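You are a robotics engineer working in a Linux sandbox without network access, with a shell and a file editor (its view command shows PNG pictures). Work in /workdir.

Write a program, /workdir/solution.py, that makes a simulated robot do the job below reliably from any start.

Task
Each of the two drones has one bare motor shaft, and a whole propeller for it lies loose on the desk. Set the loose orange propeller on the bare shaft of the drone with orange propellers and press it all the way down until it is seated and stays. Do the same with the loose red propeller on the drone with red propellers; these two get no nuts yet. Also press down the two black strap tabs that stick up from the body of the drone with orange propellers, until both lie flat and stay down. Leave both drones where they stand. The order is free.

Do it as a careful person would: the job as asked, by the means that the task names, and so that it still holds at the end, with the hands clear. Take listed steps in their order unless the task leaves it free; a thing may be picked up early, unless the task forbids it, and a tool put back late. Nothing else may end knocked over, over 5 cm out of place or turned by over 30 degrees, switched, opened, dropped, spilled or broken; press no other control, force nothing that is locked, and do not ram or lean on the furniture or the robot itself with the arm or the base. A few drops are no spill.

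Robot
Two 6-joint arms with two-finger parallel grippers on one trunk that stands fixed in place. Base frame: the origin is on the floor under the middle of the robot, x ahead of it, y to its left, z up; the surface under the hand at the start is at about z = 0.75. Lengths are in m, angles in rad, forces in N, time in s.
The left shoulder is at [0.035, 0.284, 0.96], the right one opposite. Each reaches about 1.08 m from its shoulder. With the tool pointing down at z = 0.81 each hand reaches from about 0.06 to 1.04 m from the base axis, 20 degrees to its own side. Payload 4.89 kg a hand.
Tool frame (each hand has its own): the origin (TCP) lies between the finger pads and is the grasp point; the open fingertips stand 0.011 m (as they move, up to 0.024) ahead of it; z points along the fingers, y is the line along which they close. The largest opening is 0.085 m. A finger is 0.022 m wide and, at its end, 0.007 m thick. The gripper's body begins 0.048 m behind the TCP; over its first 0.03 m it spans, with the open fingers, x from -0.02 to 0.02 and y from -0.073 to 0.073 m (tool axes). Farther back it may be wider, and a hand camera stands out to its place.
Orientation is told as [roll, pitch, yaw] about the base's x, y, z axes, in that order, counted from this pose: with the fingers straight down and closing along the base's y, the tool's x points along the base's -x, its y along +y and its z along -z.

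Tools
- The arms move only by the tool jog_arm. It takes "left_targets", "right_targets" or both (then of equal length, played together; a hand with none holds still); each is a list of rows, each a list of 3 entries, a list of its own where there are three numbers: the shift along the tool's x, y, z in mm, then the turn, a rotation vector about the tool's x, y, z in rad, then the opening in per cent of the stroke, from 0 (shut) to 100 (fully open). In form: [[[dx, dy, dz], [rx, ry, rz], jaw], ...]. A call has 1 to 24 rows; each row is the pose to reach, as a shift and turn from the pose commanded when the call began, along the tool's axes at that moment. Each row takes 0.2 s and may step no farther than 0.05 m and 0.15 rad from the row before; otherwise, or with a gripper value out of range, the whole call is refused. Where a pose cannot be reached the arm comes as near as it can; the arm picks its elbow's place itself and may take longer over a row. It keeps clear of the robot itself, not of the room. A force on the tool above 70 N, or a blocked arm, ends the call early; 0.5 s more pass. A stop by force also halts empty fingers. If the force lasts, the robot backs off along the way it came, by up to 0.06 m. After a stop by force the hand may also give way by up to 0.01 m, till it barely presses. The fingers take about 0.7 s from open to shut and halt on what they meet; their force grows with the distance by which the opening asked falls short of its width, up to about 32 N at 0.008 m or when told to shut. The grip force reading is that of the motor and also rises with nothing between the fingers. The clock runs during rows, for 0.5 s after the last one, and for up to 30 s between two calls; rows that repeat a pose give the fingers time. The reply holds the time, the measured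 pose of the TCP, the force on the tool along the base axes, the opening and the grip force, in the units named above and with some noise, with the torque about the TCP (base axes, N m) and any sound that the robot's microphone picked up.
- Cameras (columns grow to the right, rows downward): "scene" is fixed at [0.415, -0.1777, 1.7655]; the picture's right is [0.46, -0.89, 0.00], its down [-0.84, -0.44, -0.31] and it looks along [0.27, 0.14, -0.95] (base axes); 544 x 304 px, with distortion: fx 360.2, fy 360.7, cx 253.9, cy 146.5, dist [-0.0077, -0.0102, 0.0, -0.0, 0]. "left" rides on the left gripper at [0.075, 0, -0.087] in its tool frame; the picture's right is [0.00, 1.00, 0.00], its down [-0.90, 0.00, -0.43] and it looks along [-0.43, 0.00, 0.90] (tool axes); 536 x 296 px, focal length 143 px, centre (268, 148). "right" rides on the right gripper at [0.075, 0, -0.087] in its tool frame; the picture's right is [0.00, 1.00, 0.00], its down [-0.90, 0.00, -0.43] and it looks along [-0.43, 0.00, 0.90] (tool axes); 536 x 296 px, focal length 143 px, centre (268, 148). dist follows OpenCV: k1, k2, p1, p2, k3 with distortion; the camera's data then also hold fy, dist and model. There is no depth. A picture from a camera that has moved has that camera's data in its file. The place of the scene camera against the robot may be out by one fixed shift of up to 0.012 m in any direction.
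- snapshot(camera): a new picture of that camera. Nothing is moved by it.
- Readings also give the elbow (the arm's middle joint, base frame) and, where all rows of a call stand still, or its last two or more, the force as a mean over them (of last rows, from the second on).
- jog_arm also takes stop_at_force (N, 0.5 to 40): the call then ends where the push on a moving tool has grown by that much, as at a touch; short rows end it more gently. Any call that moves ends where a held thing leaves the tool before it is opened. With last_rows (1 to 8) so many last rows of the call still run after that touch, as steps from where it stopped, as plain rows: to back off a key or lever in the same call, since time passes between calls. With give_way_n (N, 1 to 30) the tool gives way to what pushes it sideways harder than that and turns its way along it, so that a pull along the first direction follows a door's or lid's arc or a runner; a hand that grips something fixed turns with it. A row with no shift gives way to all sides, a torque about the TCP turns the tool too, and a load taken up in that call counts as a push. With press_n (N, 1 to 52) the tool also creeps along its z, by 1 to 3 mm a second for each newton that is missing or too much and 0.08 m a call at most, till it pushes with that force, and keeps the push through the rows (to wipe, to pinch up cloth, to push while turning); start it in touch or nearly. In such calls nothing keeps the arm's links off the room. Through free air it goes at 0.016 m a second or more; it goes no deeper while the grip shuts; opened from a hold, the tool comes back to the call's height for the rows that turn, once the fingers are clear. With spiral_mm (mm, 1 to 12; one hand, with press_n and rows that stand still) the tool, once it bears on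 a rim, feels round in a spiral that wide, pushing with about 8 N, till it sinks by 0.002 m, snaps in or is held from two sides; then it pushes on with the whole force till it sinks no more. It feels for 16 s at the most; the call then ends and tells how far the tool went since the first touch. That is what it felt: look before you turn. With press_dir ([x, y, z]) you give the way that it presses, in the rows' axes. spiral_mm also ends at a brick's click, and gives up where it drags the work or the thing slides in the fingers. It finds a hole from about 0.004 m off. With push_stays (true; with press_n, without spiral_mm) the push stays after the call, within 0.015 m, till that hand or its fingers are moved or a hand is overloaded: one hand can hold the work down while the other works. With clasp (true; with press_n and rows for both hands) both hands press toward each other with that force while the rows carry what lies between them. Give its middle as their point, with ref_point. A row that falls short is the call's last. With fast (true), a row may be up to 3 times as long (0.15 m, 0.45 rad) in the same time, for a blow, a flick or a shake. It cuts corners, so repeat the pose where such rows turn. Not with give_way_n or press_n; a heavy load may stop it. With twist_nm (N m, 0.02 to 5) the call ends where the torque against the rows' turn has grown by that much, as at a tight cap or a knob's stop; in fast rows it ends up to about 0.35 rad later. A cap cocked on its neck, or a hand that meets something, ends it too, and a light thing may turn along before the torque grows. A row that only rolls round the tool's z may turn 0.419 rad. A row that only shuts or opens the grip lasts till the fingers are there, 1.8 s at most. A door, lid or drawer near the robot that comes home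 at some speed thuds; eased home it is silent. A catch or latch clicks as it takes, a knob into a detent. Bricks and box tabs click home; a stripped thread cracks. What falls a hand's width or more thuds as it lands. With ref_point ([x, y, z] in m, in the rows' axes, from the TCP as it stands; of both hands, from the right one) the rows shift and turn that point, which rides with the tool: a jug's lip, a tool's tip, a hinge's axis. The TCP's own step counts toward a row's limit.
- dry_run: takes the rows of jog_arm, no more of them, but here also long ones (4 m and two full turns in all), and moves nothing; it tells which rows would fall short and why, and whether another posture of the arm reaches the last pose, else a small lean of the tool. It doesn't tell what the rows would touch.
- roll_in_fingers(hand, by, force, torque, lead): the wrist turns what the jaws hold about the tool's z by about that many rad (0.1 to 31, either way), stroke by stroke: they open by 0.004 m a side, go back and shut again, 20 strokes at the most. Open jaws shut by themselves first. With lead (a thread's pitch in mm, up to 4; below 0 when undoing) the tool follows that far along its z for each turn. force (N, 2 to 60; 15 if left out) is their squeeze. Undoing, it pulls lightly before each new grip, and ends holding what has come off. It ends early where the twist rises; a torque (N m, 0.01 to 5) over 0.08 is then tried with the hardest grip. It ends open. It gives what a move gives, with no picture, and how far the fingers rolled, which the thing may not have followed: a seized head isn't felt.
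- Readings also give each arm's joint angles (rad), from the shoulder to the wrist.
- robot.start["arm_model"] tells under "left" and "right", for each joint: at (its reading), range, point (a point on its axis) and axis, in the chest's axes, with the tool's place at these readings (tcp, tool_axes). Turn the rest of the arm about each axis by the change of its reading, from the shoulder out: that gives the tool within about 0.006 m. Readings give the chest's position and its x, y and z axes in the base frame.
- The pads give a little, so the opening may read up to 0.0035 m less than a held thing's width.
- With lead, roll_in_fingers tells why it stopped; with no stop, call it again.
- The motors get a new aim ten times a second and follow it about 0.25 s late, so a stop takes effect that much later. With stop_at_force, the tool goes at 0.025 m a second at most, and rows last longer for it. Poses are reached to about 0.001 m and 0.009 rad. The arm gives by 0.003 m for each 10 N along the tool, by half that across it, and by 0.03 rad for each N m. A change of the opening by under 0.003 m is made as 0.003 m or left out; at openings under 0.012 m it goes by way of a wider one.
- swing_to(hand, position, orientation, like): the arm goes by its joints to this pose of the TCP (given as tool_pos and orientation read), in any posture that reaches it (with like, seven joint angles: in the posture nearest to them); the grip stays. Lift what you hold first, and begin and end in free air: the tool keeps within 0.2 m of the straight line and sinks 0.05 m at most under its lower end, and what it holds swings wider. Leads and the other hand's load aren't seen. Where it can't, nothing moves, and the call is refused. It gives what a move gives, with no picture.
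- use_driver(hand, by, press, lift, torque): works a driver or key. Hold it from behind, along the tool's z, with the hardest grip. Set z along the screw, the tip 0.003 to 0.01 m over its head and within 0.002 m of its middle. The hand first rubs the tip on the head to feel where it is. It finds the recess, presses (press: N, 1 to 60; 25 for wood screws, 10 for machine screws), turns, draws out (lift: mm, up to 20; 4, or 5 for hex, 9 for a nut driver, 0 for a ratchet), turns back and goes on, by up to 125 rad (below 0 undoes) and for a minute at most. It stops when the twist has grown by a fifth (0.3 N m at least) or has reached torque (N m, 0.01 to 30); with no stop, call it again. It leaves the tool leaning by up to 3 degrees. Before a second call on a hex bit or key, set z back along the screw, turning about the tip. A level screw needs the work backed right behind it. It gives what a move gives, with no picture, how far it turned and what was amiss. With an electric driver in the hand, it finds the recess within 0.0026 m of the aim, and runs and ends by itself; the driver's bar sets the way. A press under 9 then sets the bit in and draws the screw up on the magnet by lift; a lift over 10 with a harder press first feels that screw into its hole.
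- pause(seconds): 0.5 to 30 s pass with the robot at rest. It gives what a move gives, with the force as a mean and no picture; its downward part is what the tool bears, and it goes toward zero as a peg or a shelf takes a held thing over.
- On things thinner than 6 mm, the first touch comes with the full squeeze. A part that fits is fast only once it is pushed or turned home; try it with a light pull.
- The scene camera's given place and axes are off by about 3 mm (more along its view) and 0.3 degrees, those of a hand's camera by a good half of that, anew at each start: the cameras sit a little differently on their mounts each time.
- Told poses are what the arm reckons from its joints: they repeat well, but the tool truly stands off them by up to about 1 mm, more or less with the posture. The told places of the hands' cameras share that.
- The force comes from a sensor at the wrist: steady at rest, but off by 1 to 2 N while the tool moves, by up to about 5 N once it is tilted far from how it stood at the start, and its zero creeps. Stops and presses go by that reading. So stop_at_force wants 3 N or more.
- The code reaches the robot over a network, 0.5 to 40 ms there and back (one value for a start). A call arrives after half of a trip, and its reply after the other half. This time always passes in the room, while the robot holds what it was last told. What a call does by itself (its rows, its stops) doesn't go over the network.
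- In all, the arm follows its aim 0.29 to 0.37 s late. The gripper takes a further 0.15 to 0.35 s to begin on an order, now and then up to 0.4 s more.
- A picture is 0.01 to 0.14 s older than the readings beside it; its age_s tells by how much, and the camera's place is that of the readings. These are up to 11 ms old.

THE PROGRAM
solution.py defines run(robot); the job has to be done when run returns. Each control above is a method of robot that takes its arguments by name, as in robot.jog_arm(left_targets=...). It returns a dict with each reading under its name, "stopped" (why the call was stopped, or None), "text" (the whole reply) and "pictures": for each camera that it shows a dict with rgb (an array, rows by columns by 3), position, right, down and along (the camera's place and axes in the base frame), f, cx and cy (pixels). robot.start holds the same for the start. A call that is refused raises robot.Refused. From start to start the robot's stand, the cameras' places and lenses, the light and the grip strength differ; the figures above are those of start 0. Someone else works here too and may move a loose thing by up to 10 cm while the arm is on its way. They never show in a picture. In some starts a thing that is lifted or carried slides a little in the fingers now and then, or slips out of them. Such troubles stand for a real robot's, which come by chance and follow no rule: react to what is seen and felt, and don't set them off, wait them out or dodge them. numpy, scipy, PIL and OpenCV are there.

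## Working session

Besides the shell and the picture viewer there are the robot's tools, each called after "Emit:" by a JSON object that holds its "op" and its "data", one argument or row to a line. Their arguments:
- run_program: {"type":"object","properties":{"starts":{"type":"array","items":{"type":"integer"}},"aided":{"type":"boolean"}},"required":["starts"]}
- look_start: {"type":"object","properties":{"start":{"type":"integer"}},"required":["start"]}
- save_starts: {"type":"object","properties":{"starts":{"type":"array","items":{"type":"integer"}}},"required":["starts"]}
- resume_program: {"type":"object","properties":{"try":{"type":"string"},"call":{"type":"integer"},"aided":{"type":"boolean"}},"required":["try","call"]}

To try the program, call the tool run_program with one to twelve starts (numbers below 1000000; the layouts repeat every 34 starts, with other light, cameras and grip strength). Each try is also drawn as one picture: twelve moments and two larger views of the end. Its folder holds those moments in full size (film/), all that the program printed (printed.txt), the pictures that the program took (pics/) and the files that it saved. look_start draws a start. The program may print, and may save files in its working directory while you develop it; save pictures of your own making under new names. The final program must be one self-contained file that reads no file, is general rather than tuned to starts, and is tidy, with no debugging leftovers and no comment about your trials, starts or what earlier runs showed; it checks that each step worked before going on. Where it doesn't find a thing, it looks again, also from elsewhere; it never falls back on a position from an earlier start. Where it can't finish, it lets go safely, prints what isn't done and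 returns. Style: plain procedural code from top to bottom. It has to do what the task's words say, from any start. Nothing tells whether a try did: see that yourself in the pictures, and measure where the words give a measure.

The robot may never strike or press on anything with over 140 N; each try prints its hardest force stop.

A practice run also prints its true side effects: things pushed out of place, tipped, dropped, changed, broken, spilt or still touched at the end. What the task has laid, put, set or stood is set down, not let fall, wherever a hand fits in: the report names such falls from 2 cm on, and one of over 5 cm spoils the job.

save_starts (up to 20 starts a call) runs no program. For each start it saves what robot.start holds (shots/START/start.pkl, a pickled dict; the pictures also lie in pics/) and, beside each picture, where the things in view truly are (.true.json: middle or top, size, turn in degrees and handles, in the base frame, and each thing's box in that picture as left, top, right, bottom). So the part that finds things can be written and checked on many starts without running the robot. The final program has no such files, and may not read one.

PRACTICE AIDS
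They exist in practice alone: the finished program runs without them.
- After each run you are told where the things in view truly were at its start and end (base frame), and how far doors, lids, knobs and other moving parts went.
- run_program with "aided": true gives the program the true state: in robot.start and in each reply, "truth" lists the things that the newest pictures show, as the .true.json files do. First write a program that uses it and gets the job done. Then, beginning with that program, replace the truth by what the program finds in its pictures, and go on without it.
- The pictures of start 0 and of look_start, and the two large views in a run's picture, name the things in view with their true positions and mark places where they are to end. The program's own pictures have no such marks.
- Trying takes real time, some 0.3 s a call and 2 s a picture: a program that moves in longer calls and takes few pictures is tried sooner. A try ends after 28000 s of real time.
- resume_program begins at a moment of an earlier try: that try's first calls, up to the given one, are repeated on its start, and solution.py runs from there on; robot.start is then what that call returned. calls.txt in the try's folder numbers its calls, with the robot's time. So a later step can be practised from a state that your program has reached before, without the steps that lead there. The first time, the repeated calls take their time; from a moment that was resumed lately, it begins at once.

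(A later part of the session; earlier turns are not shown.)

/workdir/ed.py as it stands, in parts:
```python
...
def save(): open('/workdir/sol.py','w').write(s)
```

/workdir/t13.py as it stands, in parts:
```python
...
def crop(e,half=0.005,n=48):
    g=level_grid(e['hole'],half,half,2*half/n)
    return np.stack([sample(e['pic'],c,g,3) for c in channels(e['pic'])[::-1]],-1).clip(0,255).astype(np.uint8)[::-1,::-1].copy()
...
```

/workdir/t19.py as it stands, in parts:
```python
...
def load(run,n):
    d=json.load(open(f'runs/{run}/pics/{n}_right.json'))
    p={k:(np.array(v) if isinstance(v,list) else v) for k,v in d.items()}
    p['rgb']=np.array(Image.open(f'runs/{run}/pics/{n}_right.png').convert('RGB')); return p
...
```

View /workdir/sheet_88.png

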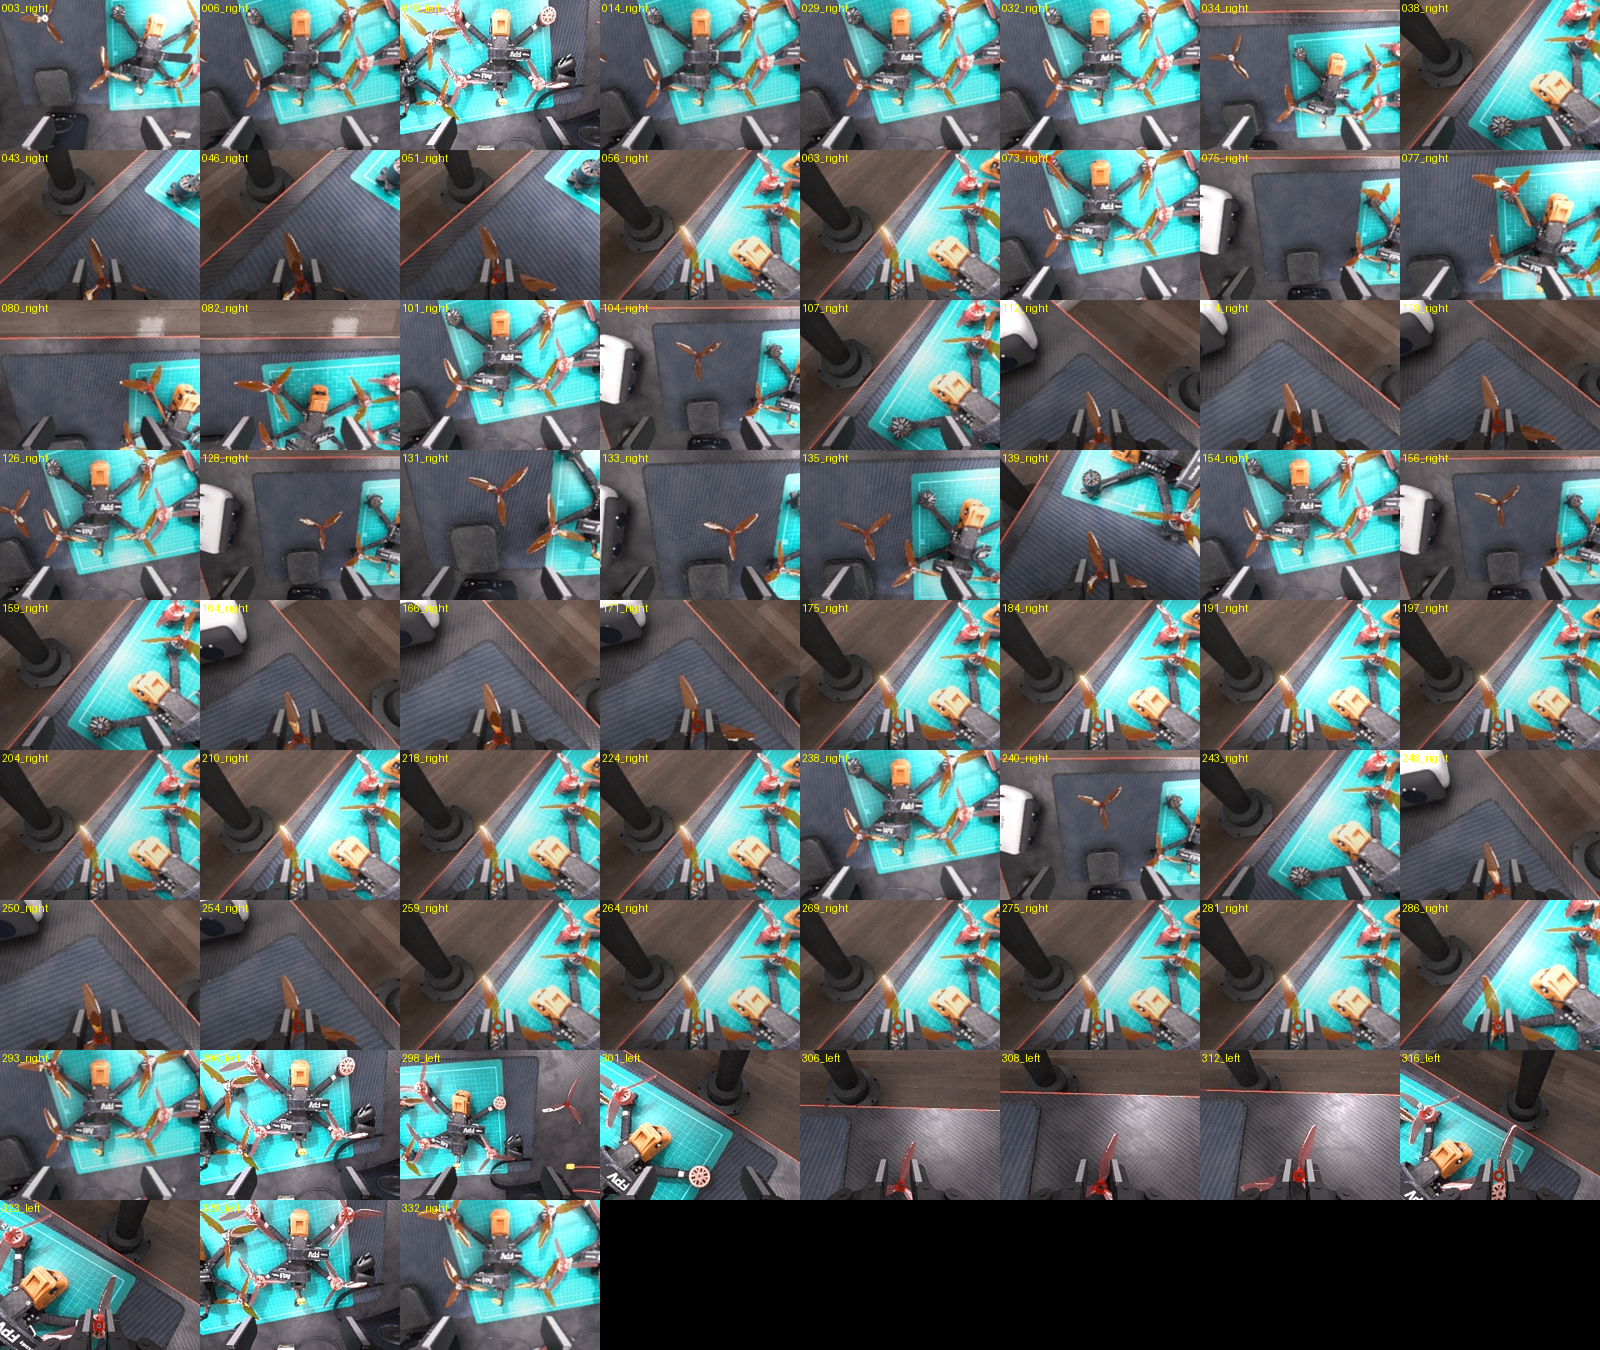

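View /workdir/sheet_91.png

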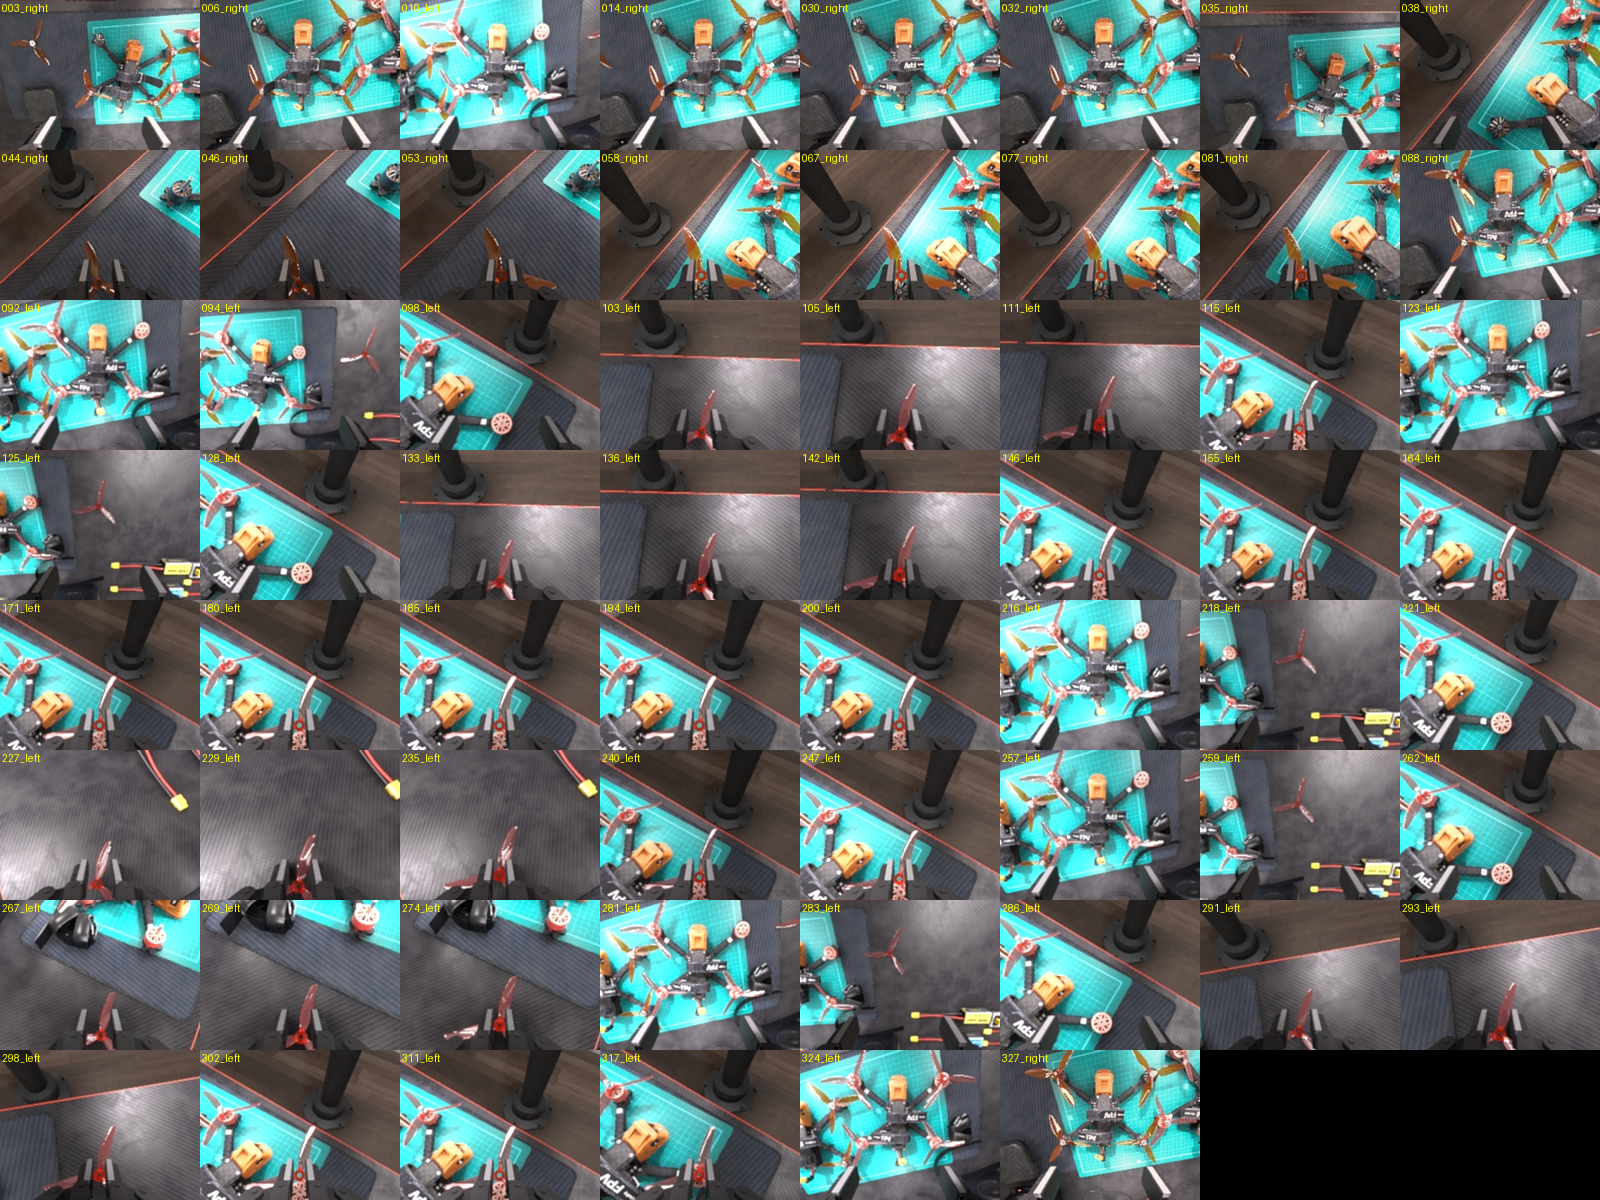

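View /workdir/sheet_90.png

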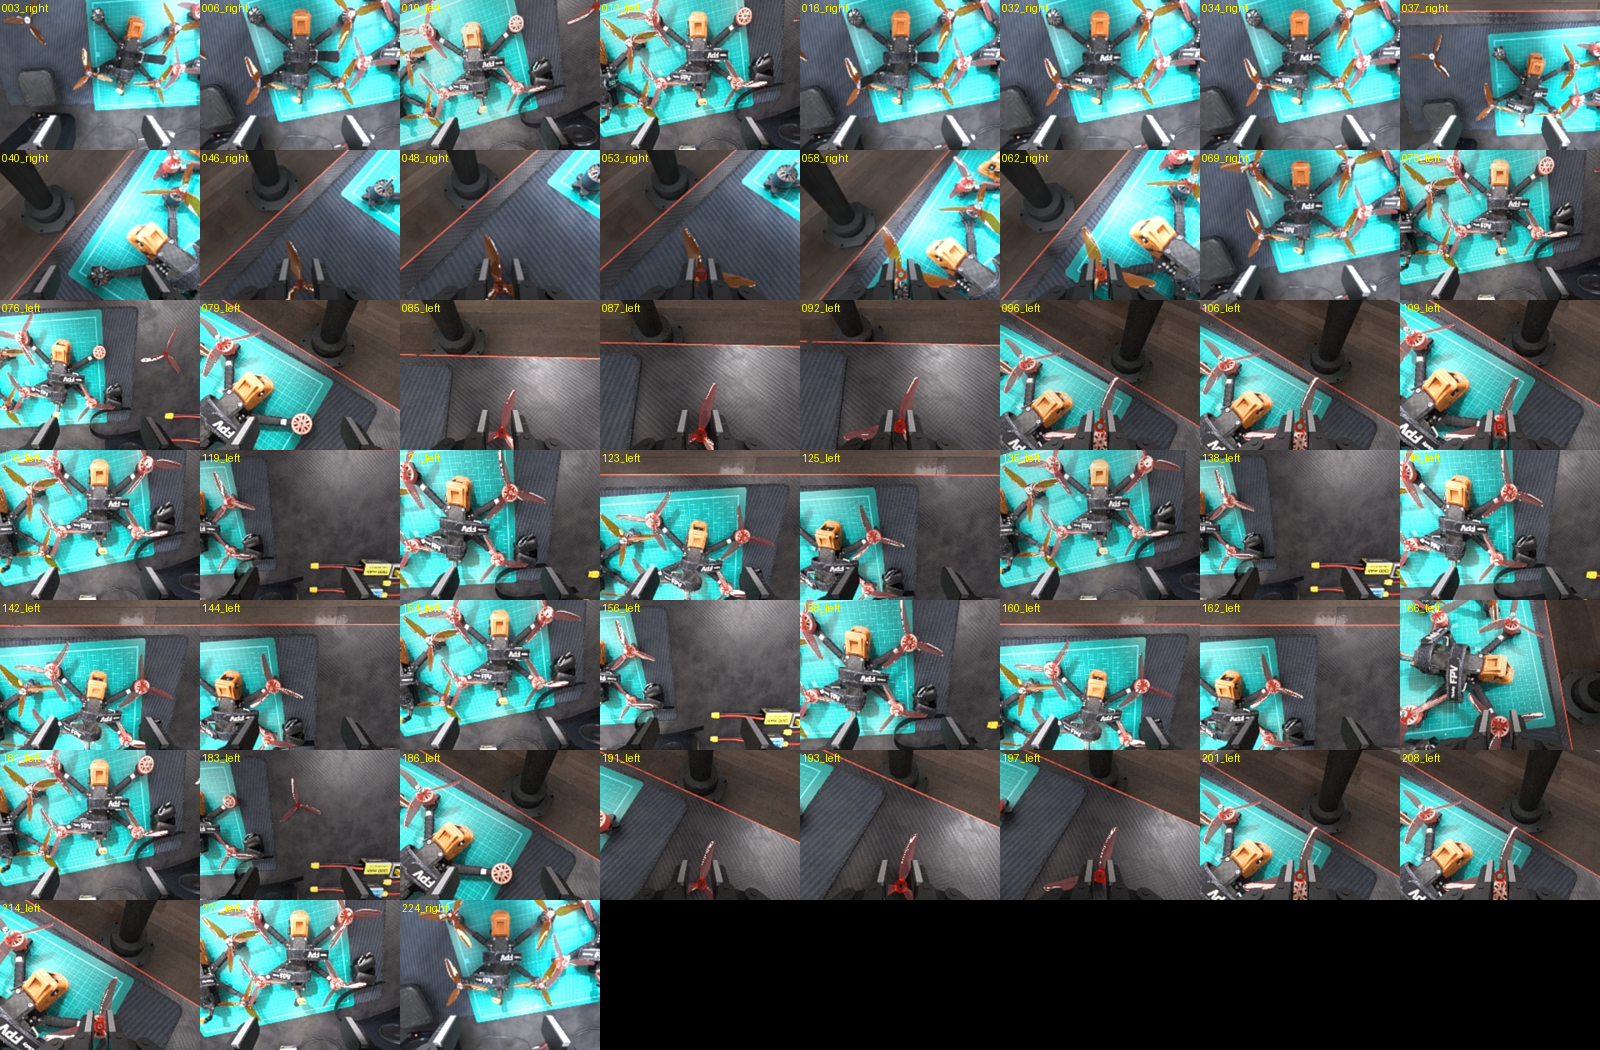

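```bash
cd /workdir; python - <<'E'
from PIL import Image,ImageDraw
fs=['096','106','109','116','121','123','140','158','166','201','208','214']
sh=Image.new('RGB',(1600,1200))
import json,numpy as np
for i,f in enumerate(fs):
    d=json.load(open(f'runs/107_start90/pics/{f}_left.json'))
    r=np.array([0.716,0.21,0.79])-d['position']; s=d['f']/(r@d['along']); cx=int(d['cx']+s*(r@d['right'])); cy=int(d['cy']+s*(r@d['down']))
    im=Image.open(f'runs/107_start90/pics/{f}_left.png').convert('RGB').crop((cx-40,cy-45,cx+40,cy+35)).resize((400,400),Image.BICUBIC)
    ImageDraw.Draw(im).text((2,2),f,fill=(255,255,0))
    sh.paste(im,((i%4)*400,(i//4)*400))
sh.save('v.png')
E
sed -n 78,150p runs/107_start90/calls.txt | tr '\n' ';'
```

```text
78 126.5 s jog_arm;79 127.5 s jog_arm;80 128.6 s jog_arm;81 129.6 s jog_arm;82 131.3 s jog_arm;83 132.8 s jog_arm;84 134.0 s jog_arm;85 134.0 s snapshot;86 135.3 s jog_arm;87 138.6 s jog_arm;88 138.6 s snapshot;89 140.0 s jog_arm;90 143.5 s jog_arm;91 145.7 s jog_arm;92 147.4 s jog_arm;93 150.0 s jog_arm;94 150.0 s snapshot;95 152.8 s jog_arm;96 152.9 s snapshot;97 155.1 s jog_arm;98 155.1 s snapshot;99 156.7 s jog_arm;100 156.7 s snapshot;101 158.3 s jog_arm;102 158.3 s snapshot;103 162.9 s jog_arm;104 167.0 s jog_arm;105 170.6 s jog_arm;106 172.6 s jog_arm;107 174.7 s jog_arm;108 177.3 s jog_arm;109 180.8 s jog_arm;110 180.8 s snapshot;111 183.5 s jog_arm;112 183.6 s snapshot;113 185.7 s jog_arm;114 185.7 s snapshot;115 187.2 s jog_arm;116 187.2 s snapshot;117 188.8 s jog_arm;118 188.8 s snapshot;119 191.8 s jog_arm;120 195.5 s jog_arm;121 199.1 s jog_arm;122 201.3 s jog_arm;123 203.4 s jog_arm;124 205.8 s jog_arm;125 207.8 s jog_arm;126 207.9 s snapshot;127 210.7 s jog_arm;128 210.7 s snapshot;129 212.9 s jog_arm;130 212.9 s snapshot;131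 214.3 s jog_arm;132 214.3 s snapshot;133 216.0 s jog_arm;134 216.0 s snapshot;135 221.3 s jog_arm;136 224.7 s jog_arm;137 224.7 s snapshot;138 226.7 s jog_arm;139 229.4 s jog_arm;140 230.5 s jog_arm;141 232.7 s jog_arm;142 234.8 s jog_arm;143 235.8 s jog_arm;144 237.6 s jog_arm;145 238.7 s jog_arm;146 240.5 s jog_arm;147 242.3 s jog_arm;148 244.9 s jog_arm;149 249.2 s jog_arm;150 249.2 s snapshot;
```

View /workdir/v.png

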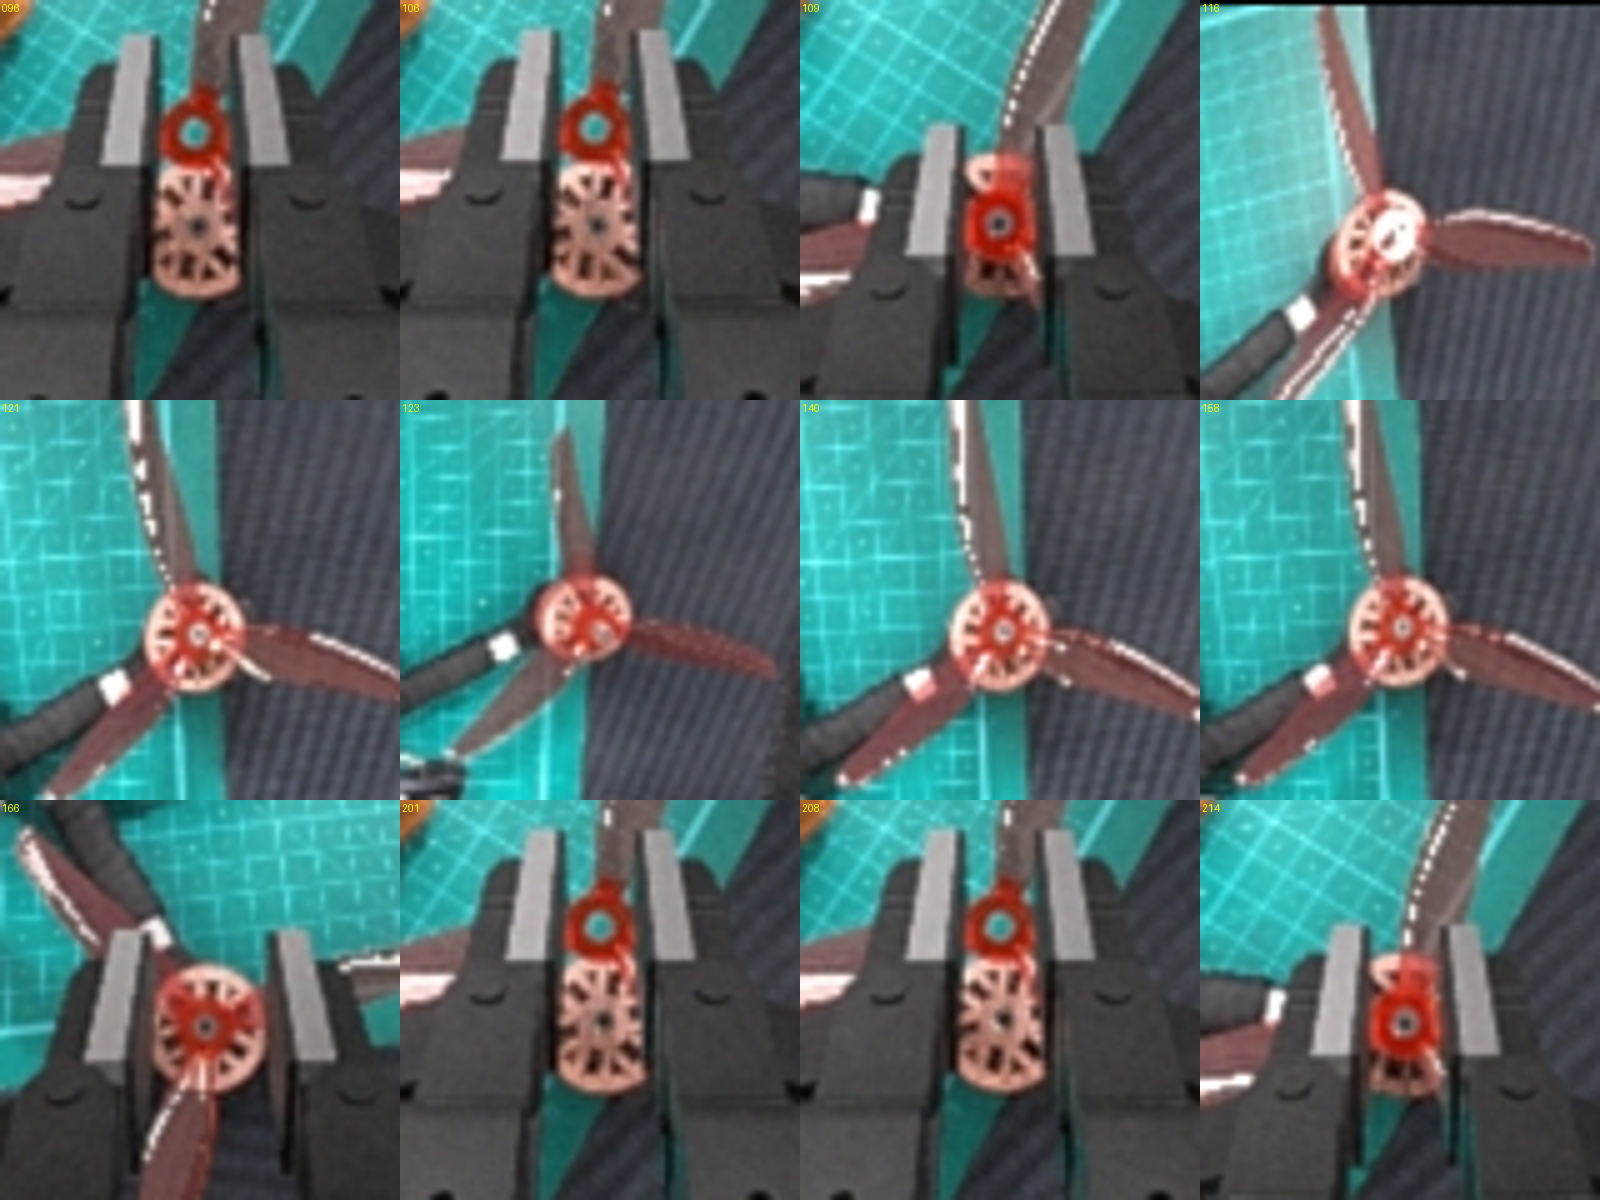

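```bash
cd /workdir && cmp solution.py final_v9.py && wc -l solution.py sol.py && ls runs | tail -15 && cat solution.py | sed -n 1,330p
```

```text
  888 solution.py
  915 sol.py
 1803 total
106_start82
106_start83
106_start84
107_start85
107_start86
107_start87
107_start88
107_start89
107_start90
107_start91
107_start92
107_start93
107_start94
107_start95
107_start96
"""Fits the loose orange and red propellers to their drones and presses the orange drone's strap tabs flat."""
from types import SimpleNamespace

import cv2
import numpy as np
from scipy import ndimage
from scipy.spatial.transform import Rotation

UP = np.array([0.0, 0.0, 1.0])
DESK = 0.75

# The hand, in its tool frame.
TOOL_DOWN = np.diag([-1.0, 1.0, -1.0])
CAMERA = np.array([0.075, 0.0, -0.087])
WRIST = np.array([0.0, 0.0, -0.242])
FINGERTIP = 0.024
CORNER = np.array([-0.011, 0.0, FINGERTIP])  # The lowest edge of the fingertips while the hand leans.
LEAN = 0.68  # At this pitch the camera looks straight down between the fingers at a held hub.
PEER = 0.805  # At this pitch it looks straight down past the hub.
FREE_ROWS = 160  # Picture rows from here on show the fingers.

# The left arm, in the base frame.
ARM_FOOT = np.array([0.06, 0.42, 0.96])
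WRIST_REACH = 0.885
YAW_RANGE = (-3.08, 2.78)

# A propeller.
HUB_HALF_HEIGHT = 0.004
BLADE_LENGTH = 0.065
BLADES = np.array([(reach * np.cos(angle), reach * np.sin(angle), 0.0)  # Seven points along each blade.
                   for angle in np.radians([0, 120, 240]) for reach in np.linspace(0.018, 0.054, 7)])
LOOSE_HEIGHT = DESK + 0.006
HELD_WIDTH = (0.0127, 0.0145)
STEEP = 0.65  # From this tilt on, a pinch on a blade would turn it over.
TWIST = {'orange': -0.26, 'red': 0.26}  # The blades' slant lets the fingers farthest over the hub at this turn.

# A drone, in its own frame: u toward the tail, v to the left of that.
MOTORS = np.array([[-0.067, -0.091], [-0.067, 0.091], [0.067, -0.091], [0.067, 0.091]])
FRAME = np.array([(*(share * motor), 0.015) for motor in MOTORS for share in (0.4, 0.6, 0.8, 1.0)]
                 + [(u, 0.0, 0.04) for u in (-0.04, 0.0, 0.04, 0.08)])  # Circles (u, v, radius) that cover it.
MOUNT_AHEAD = 0.049
ARM_TOP = DESK + 0.017
MOUNTED_HEIGHT = DESK + 0.038
SHAFT_TIP = DESK + 0.0475
STRAP_TOP = DESK + 0.07
TABS = {'nose': (0.006, 0.018), 'tail': (0.051, -0.028)}

TRAVEL_HEIGHT = DESK + 0.15
ATTEMPTS = 16
PROBES = 8
LANDINGS = 3
LOOKOUTS = [(0.78, -0.2), (0.78, 0.2), (0.78, -0.45), (0.78, 0.45), (0.62, -0.25), (0.62, 0.25), (0.78, 0.0)]


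# ---------------------------------------------------------------- geometry

def heading(angle):
    angle = np.asarray(angle, float)
    return np.stack([np.cos(angle), np.sin(angle), np.zeros_like(angle)], -1)


def wrapped(angle, period=2 * np.pi):
    return (angle + period / 2) % period - period / 2


def at_height(place, height):
    return np.array([place[0], place[1], height])


def apart(a, b):
    return np.linalg.norm(np.asarray(a)[..., :2] - np.asarray(b)[..., :2], axis=-1)


def placed(poses, model):
    """Where the points (u, v, z) of a model lie when it stands at the poses (x, y, angle)."""
    x, y, angle = np.moveaxis(np.asarray(poses, float)[..., None, :], -1, 0)
    u, v, z = np.asarray(model, float).T
    cos, sin = np.cos(angle), np.sin(angle)
    return np.stack([x + cos * u - sin * v, y + sin * u + cos * v, z + 0 * x], -1)


def level_grid(middle, half_x, half_y, step):
    x, y = (np.arange(-round(half / step), round(half / step) + 1) * step for half in (half_x, half_y))
    return np.asarray(middle, float) + np.stack([*np.meshgrid(x, y, indexing='ij'), np.zeros((len(x), len(y)))], -1)


def tilt_of(pose):
    return np.linalg.norm(pose[3:5])


def motor_places(pose, height):
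    return placed(pose, np.c_[MOTORS, np.full(4, height)])


def tool_axes(orientation):
    return Rotation.from_euler('xyz', orientation).as_matrix() @ TOOL_DOWN


# ---------------------------------------------------------------- seeing

def channels(picture):
    return np.moveaxis(picture['rgb'], 2, 0).astype(np.float32)


def subdued(picture):
    """The colour channels on a scale that keeps glints from outweighing the shade."""
    return 40 * np.log(channels(picture) + 15)


def pixels(picture, points):
    rays = np.asarray(points, float) - picture['position']
    scale = picture['f'] / np.maximum(rays @ picture['along'], 1e-6)
    return (picture['cy'] - 0.5 + scale * (rays @ picture['down']),
            picture['cx'] - 0.5 + scale * (rays @ picture['right']))


def sample(picture, image, points, order=1):
    return ndimage.map_coordinates(image, pixels(picture, points), order=order, mode='nearest', prefilter=False)


def in_view(picture, points):
    row, column = pixels(picture, points)
    return (row >= 0) & (row < FREE_ROWS) & (column >= 0) & (column < picture['rgb'].shape[1] - 1)


def best_poses(score, tries, steps, spacing, count):
    """The best few poses (x, y, angle) among the tries that lie well apart, each refined and with its score."""
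    if len(tries) == 0:
        return []
    values = np.concatenate([score(part) for part in np.array_split(tries, len(tries) // 5000 + 1)])
    around = np.stack(np.meshgrid(*[np.arange(-2, 3)] * 3), -1).reshape(-1, 3) * steps
    found = []
    while len(tries) and len(found) < count:
        pose = tries[np.argmax(values)]
        others = apart(tries, pose) > spacing
        tries, values = tries[others], values[others]
        for scale in (1, 1, 0.5, 0.25, 0.125):
            pose = pose + scale * around[np.argmax(score(pose + scale * around))]
        found.append((pose, score(pose[None])[0]))
    return sorted(found, key=lambda entry: -entry[1])


def best_place(score, guess, reach):
    """The place level with the guess and within reach of it that scores best, with its score."""
    step = 0.0006
    while step > 2e-5:
        tries = level_grid(guess, reach, reach, step).reshape(-1, 3)
        values = score(tries)
        guess, reach, step = tries[np.argmax(values)], step, step / 3
    return guess, values.max()


def drones_in(picture):
    """Poses where four dark arms and an orange camera mount show."""
    red, green, blue = channels(picture)
    orange, dark = np.clip(red - blue, 0, 80) / 80, -np.log(np.maximum(green, blue) + 20)
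    along = np.concatenate([np.linspace(0.42, 0.72, 5)[:, None] * motor for motor in MOTORS])
    across = along[:, ::-1] * [1, -1] / np.linalg.norm(along, axis=1, keepdims=True)
    arm_edges = [np.c_[np.r_[along + side * across, along - side * across], np.full(40, DESK + 0.012)]
                 for side in (0.0035, 0.0105)]
    rim = np.array([(-1, -0.5), (-1, 0.5), (1, -0.5), (1, 0.5), (-0.5, -1), (0.5, -1), (-0.5, 1), (0.5, 1)])
    mount_edges = [np.c_[rim * half - [MOUNT_AHEAD, 0], np.full(8, DESK + 0.05)]
                   for half in ((0.016, 0.012), (0.024, 0.020))]

    def score(poses):
        arms = np.subtract(*(sample(picture, dark, placed(poses, points)) for points in arm_edges))
        mount = np.subtract(*(sample(picture, orange, placed(poses, points)) for points in mount_edges))
        return 0.7 * np.tanh(arms / 0.6).mean(1) + 0.3 * mount.mean(1)

    grid = level_grid(at_height(picture['position'], DESK + 0.05), 0.3, 0.45, 0.004)
    mounts = grid[cv2.blur(sample(picture, orange, grid) * in_view(picture, grid), (6, 6)) > 0.35]
    angles = np.radians(np.arange(-180, 180, 5))
    tries = mounts[:, None] + MOUNT_AHEAD * heading(angles)
    tries[..., 2] = angles
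    return best_poses(score, tries.reshape(-1, 3), (0.002, 0.002, 0.03), 0.12, 3)


def along_blades(picture, image, blades):
    """An image's values on the blades and to either side of them, for many placings of BLADES."""
    lines = blades.reshape(len(blades), 3, -1, 3)
    across = np.cross(lines[:, :, -1:] - lines[:, :, :1], lines[:, :, 3:4] - picture['position'])
    across /= np.linalg.norm(across, axis=-1, keepdims=True)
    values = [sample(picture, image, lines + offset * across) for offset in (-0.0025, 0.0025, -0.012, 0.012)]
    return values[:2], values[2:]


def blade_scores(picture, blades, coldest=-255):
    """How much warmer than its surroundings each of the three blades looks, for many placings of BLADES."""
    red, green, blue = channels(picture)
    on, beside = along_blades(picture, np.maximum(red - 0.35 * (green + blue), coldest), blades)
    return np.tanh((np.mean(on, 0) - np.max(beside, 0)) / 27).mean(2)


def hub_scores(picture, hubs):
    """How much these places look like a hub, which is a small disc of deep red on both kinds of propeller."""
    red, green, _ = channels(picture)
    depth = np.maximum(red - green, 0) / (red + green + 40)
    return sample(picture, ndimage.gaussian_filter(depth, 2) - ndimage.gaussian_filter(depth, 7), hubs) / 0.3


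def propellers_at(picture, hubs, height, count):
    """Poses of level propellers at or near these hub places."""
    def score(poses):
        blades = blade_scores(picture, placed(poses, BLADES + height * UP))
        return (blades.mean(1) + blades.min(1)) / 2

    angles = np.radians(np.arange(0, 120, 8))
    tries = np.c_[np.repeat(hubs[:, :2], len(angles), 0), np.tile(angles, len(hubs))]
    return best_poses(score, tries, (0.0015, 0.0015, 0.05), 0.03, count)


def blade_colour(picture, blades):
    """Orange blades are yellower than their surroundings and red ones are not, whatever the camera's colour cast."""
    _, green, blue = channels(picture)
    on, beside = along_blades(picture, (green - blue) / (green + blue + 20), blades)
    return 'orange' if np.percentile(on, 75) - np.median(beside) > 0.1 else 'red'


def loose_propellers_in(picture, colour, other_motors):
    """Poses of propellers of this colour that are not on one of the other motors, the clearest first."""
    red, green, _ = channels(picture)
    camera = picture['position']
    behind = camera + (other_motors - camera) * (camera[2] - LOOSE_HEIGHT) / (camera[2] - MOUNTED_HEIGHT)
    grid = level_grid(at_height(camera, LOOSE_HEIGHT), 0.25, 0.45, 0.004)
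    redness = cv2.blur(sample(picture, red - green, grid), (7, 7))
    likely = grid[(redness > cv2.blur(redness, (31, 31)) + 4) & in_view(picture, grid)]
    likely = likely[apart(likely[:, None], behind).min(1) > 0.04]
    found = propellers_at(picture, likely, LOOSE_HEIGHT, 4)
    return [pose for pose, score in found if score > 0.45 and apart(pose, behind).min() > 0.04
            and blade_colour(picture, placed([pose], BLADES + LOOSE_HEIGHT * UP)) == colour]


def tilted(poses, model):
    """Where the points of a model lie at the poses (x, y, z, tilt about x, tilt about y, angle)."""
    turns = Rotation.from_rotvec(poses[:, 3:] * [1, 1, 0]) * Rotation.from_rotvec(poses[:, 3:] * [0, 0, 1])
    return poses[:, None, :3] + np.einsum('nij,kj->nki', turns.as_matrix(), model)


def tilted_propeller_in(pictures, place, other_motors):
    """The pose in space near a place that fits several pictures of a propeller best, with its score."""
    grid = np.stack([level_grid(at_height(place, height), 0.08, 0.08, 0.002)
                     for height in np.arange(LOOSE_HEIGHT, STRAP_TOP + 0.01, 0.003)])
    likeness = np.median([hub_scores(picture, grid) for picture in pictures], 0)  # A glint may hide it in one.
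    peaks = likeness == ndimage.maximum_filter(likeness, (1, 7, 7))
    peaks &= apart(grid[..., None, :], other_motors).min(-1) > 0.04
    hubs = grid[peaks][np.argsort(-likeness[peaks])[:60]]
    dice = np.random.default_rng(0)
    poses = np.c_[np.repeat(hubs, 700, 0), dice.uniform(-1.05, 1.05, (700 * len(hubs), 3))]
    for scale in np.geomspace(1, 0.1, 8):
        blades = tilted(poses, BLADES)
        # Nothing counts as colder than black here, or a drone's arm on the green mat would pass for a blade.
        scores = np.mean([0.4 * hub_scores(picture, poses[:, :3]) + 0.6 * blade_scores(picture, blades, 12).mean(1)
                          for picture in pictures], 0)
        best = poses[np.argsort(-scores)[:200]]
        changes = dice.normal(size=(20 * len(best), 6)) * [0.0015, 0.0015, 0.003, 0.15, 0.15, 0.1]
        poses = np.r_[best, np.repeat(best, 20, 0) + scale * changes]
    return best[0], scores.max()


def ring_centre(picture, images, guess, radius, reach):
    """The centre about which the images are most nearly the same all round, and how nearly (0 to 1)."""
    radii = np.linspace(0.1, 1, 12)
    rings = radii[:, None, None] * radius * heading(np.arange(32) * np.pi / 16)
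    weights = np.sqrt(radii) / np.sqrt(radii).sum()

    def score(centres):
        between = within = 0
        for image in images:
            values = sample(picture, image, centres[:, None, None] + rings, 3)
            means = values.mean(2)
            between = between + (means - (means @ weights)[:, None]) ** 2 @ weights
            within = within + values.var(2) @ weights
        return between / (between + within + 4.0)

    return best_place(score, guess, reach)


def dark_spot(picture, image, guess, reach, inner, outer):
    """The place where a small circle is darkest against an evenly bright wider one, and by how much."""
    circle = heading(np.arange(16) * np.pi / 8)

    def score(centres):
        middle, rim = (sample(picture, image, centres[:, None] + radius * circle, 3) for radius in (inner, outer))
        return rim.mean(1) - 0.5 * rim.std(1) - middle.mean(1)

    return best_place(score, guess, reach)


def tip_in(picture, guess):
    """The tip of a shaft seen from above, or None."""
    tip, score = ring_centre(picture, subdued(picture), guess, 0.0035, 0.0025)
    return tip if score > 0.3 else None


def motor_in(picture, guess):
    """The middle of a bare motor seen from above, or None."""
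    motor, roundness = ring_centre(picture, subdued(picture), guess, 0.018, 0.007)
    return motor if roundness > 0.2 else None


def hole_in(picture, guess, reach):
    """The hole of a propeller's hub seen from above, or None."""
    red, green, _ = channels(picture)
    spot, contrast = dark_spot(picture, np.log((red + 15) / (green + 15)), guess, reach, 0.0012, 0.0042)
    hole, score = ring_centre(picture, [red - green], spot, 0.0048, 0.0006)
    return hole if contrast > 0.05 and score > 0.65 else None


def raised_tabs(picture, pose):
    """The tabs whose white print does not face up, as it does when they lie flat."""
    grey = channels(picture).min(0)
    raised = []
    for name, (u, v) in TABS.items():
        patches = [level_grid([u, middle, STRAP_TOP], 0.005, half, 0.001).reshape(-1, 3)
                   for middle, half in ((0.85 * v, 0.012), (v - np.sign(v) * 0.03, 0.005))]
        label, strap = (sample(picture, grey, placed(pose, patch)) for patch in patches)
        if np.percentile(label, 75) < np.median(strap) + 50:
            raised.append(name)
    return raised


# ---------------------------------------------------------------- moving

def reading(arm, name):
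    return np.array(arm.state[f'{arm.side}_{name}'])


def tool_pose(arm):
    return reading(arm, 'tool_pos'), tool_axes(reading(arm, 'orientation'))
```

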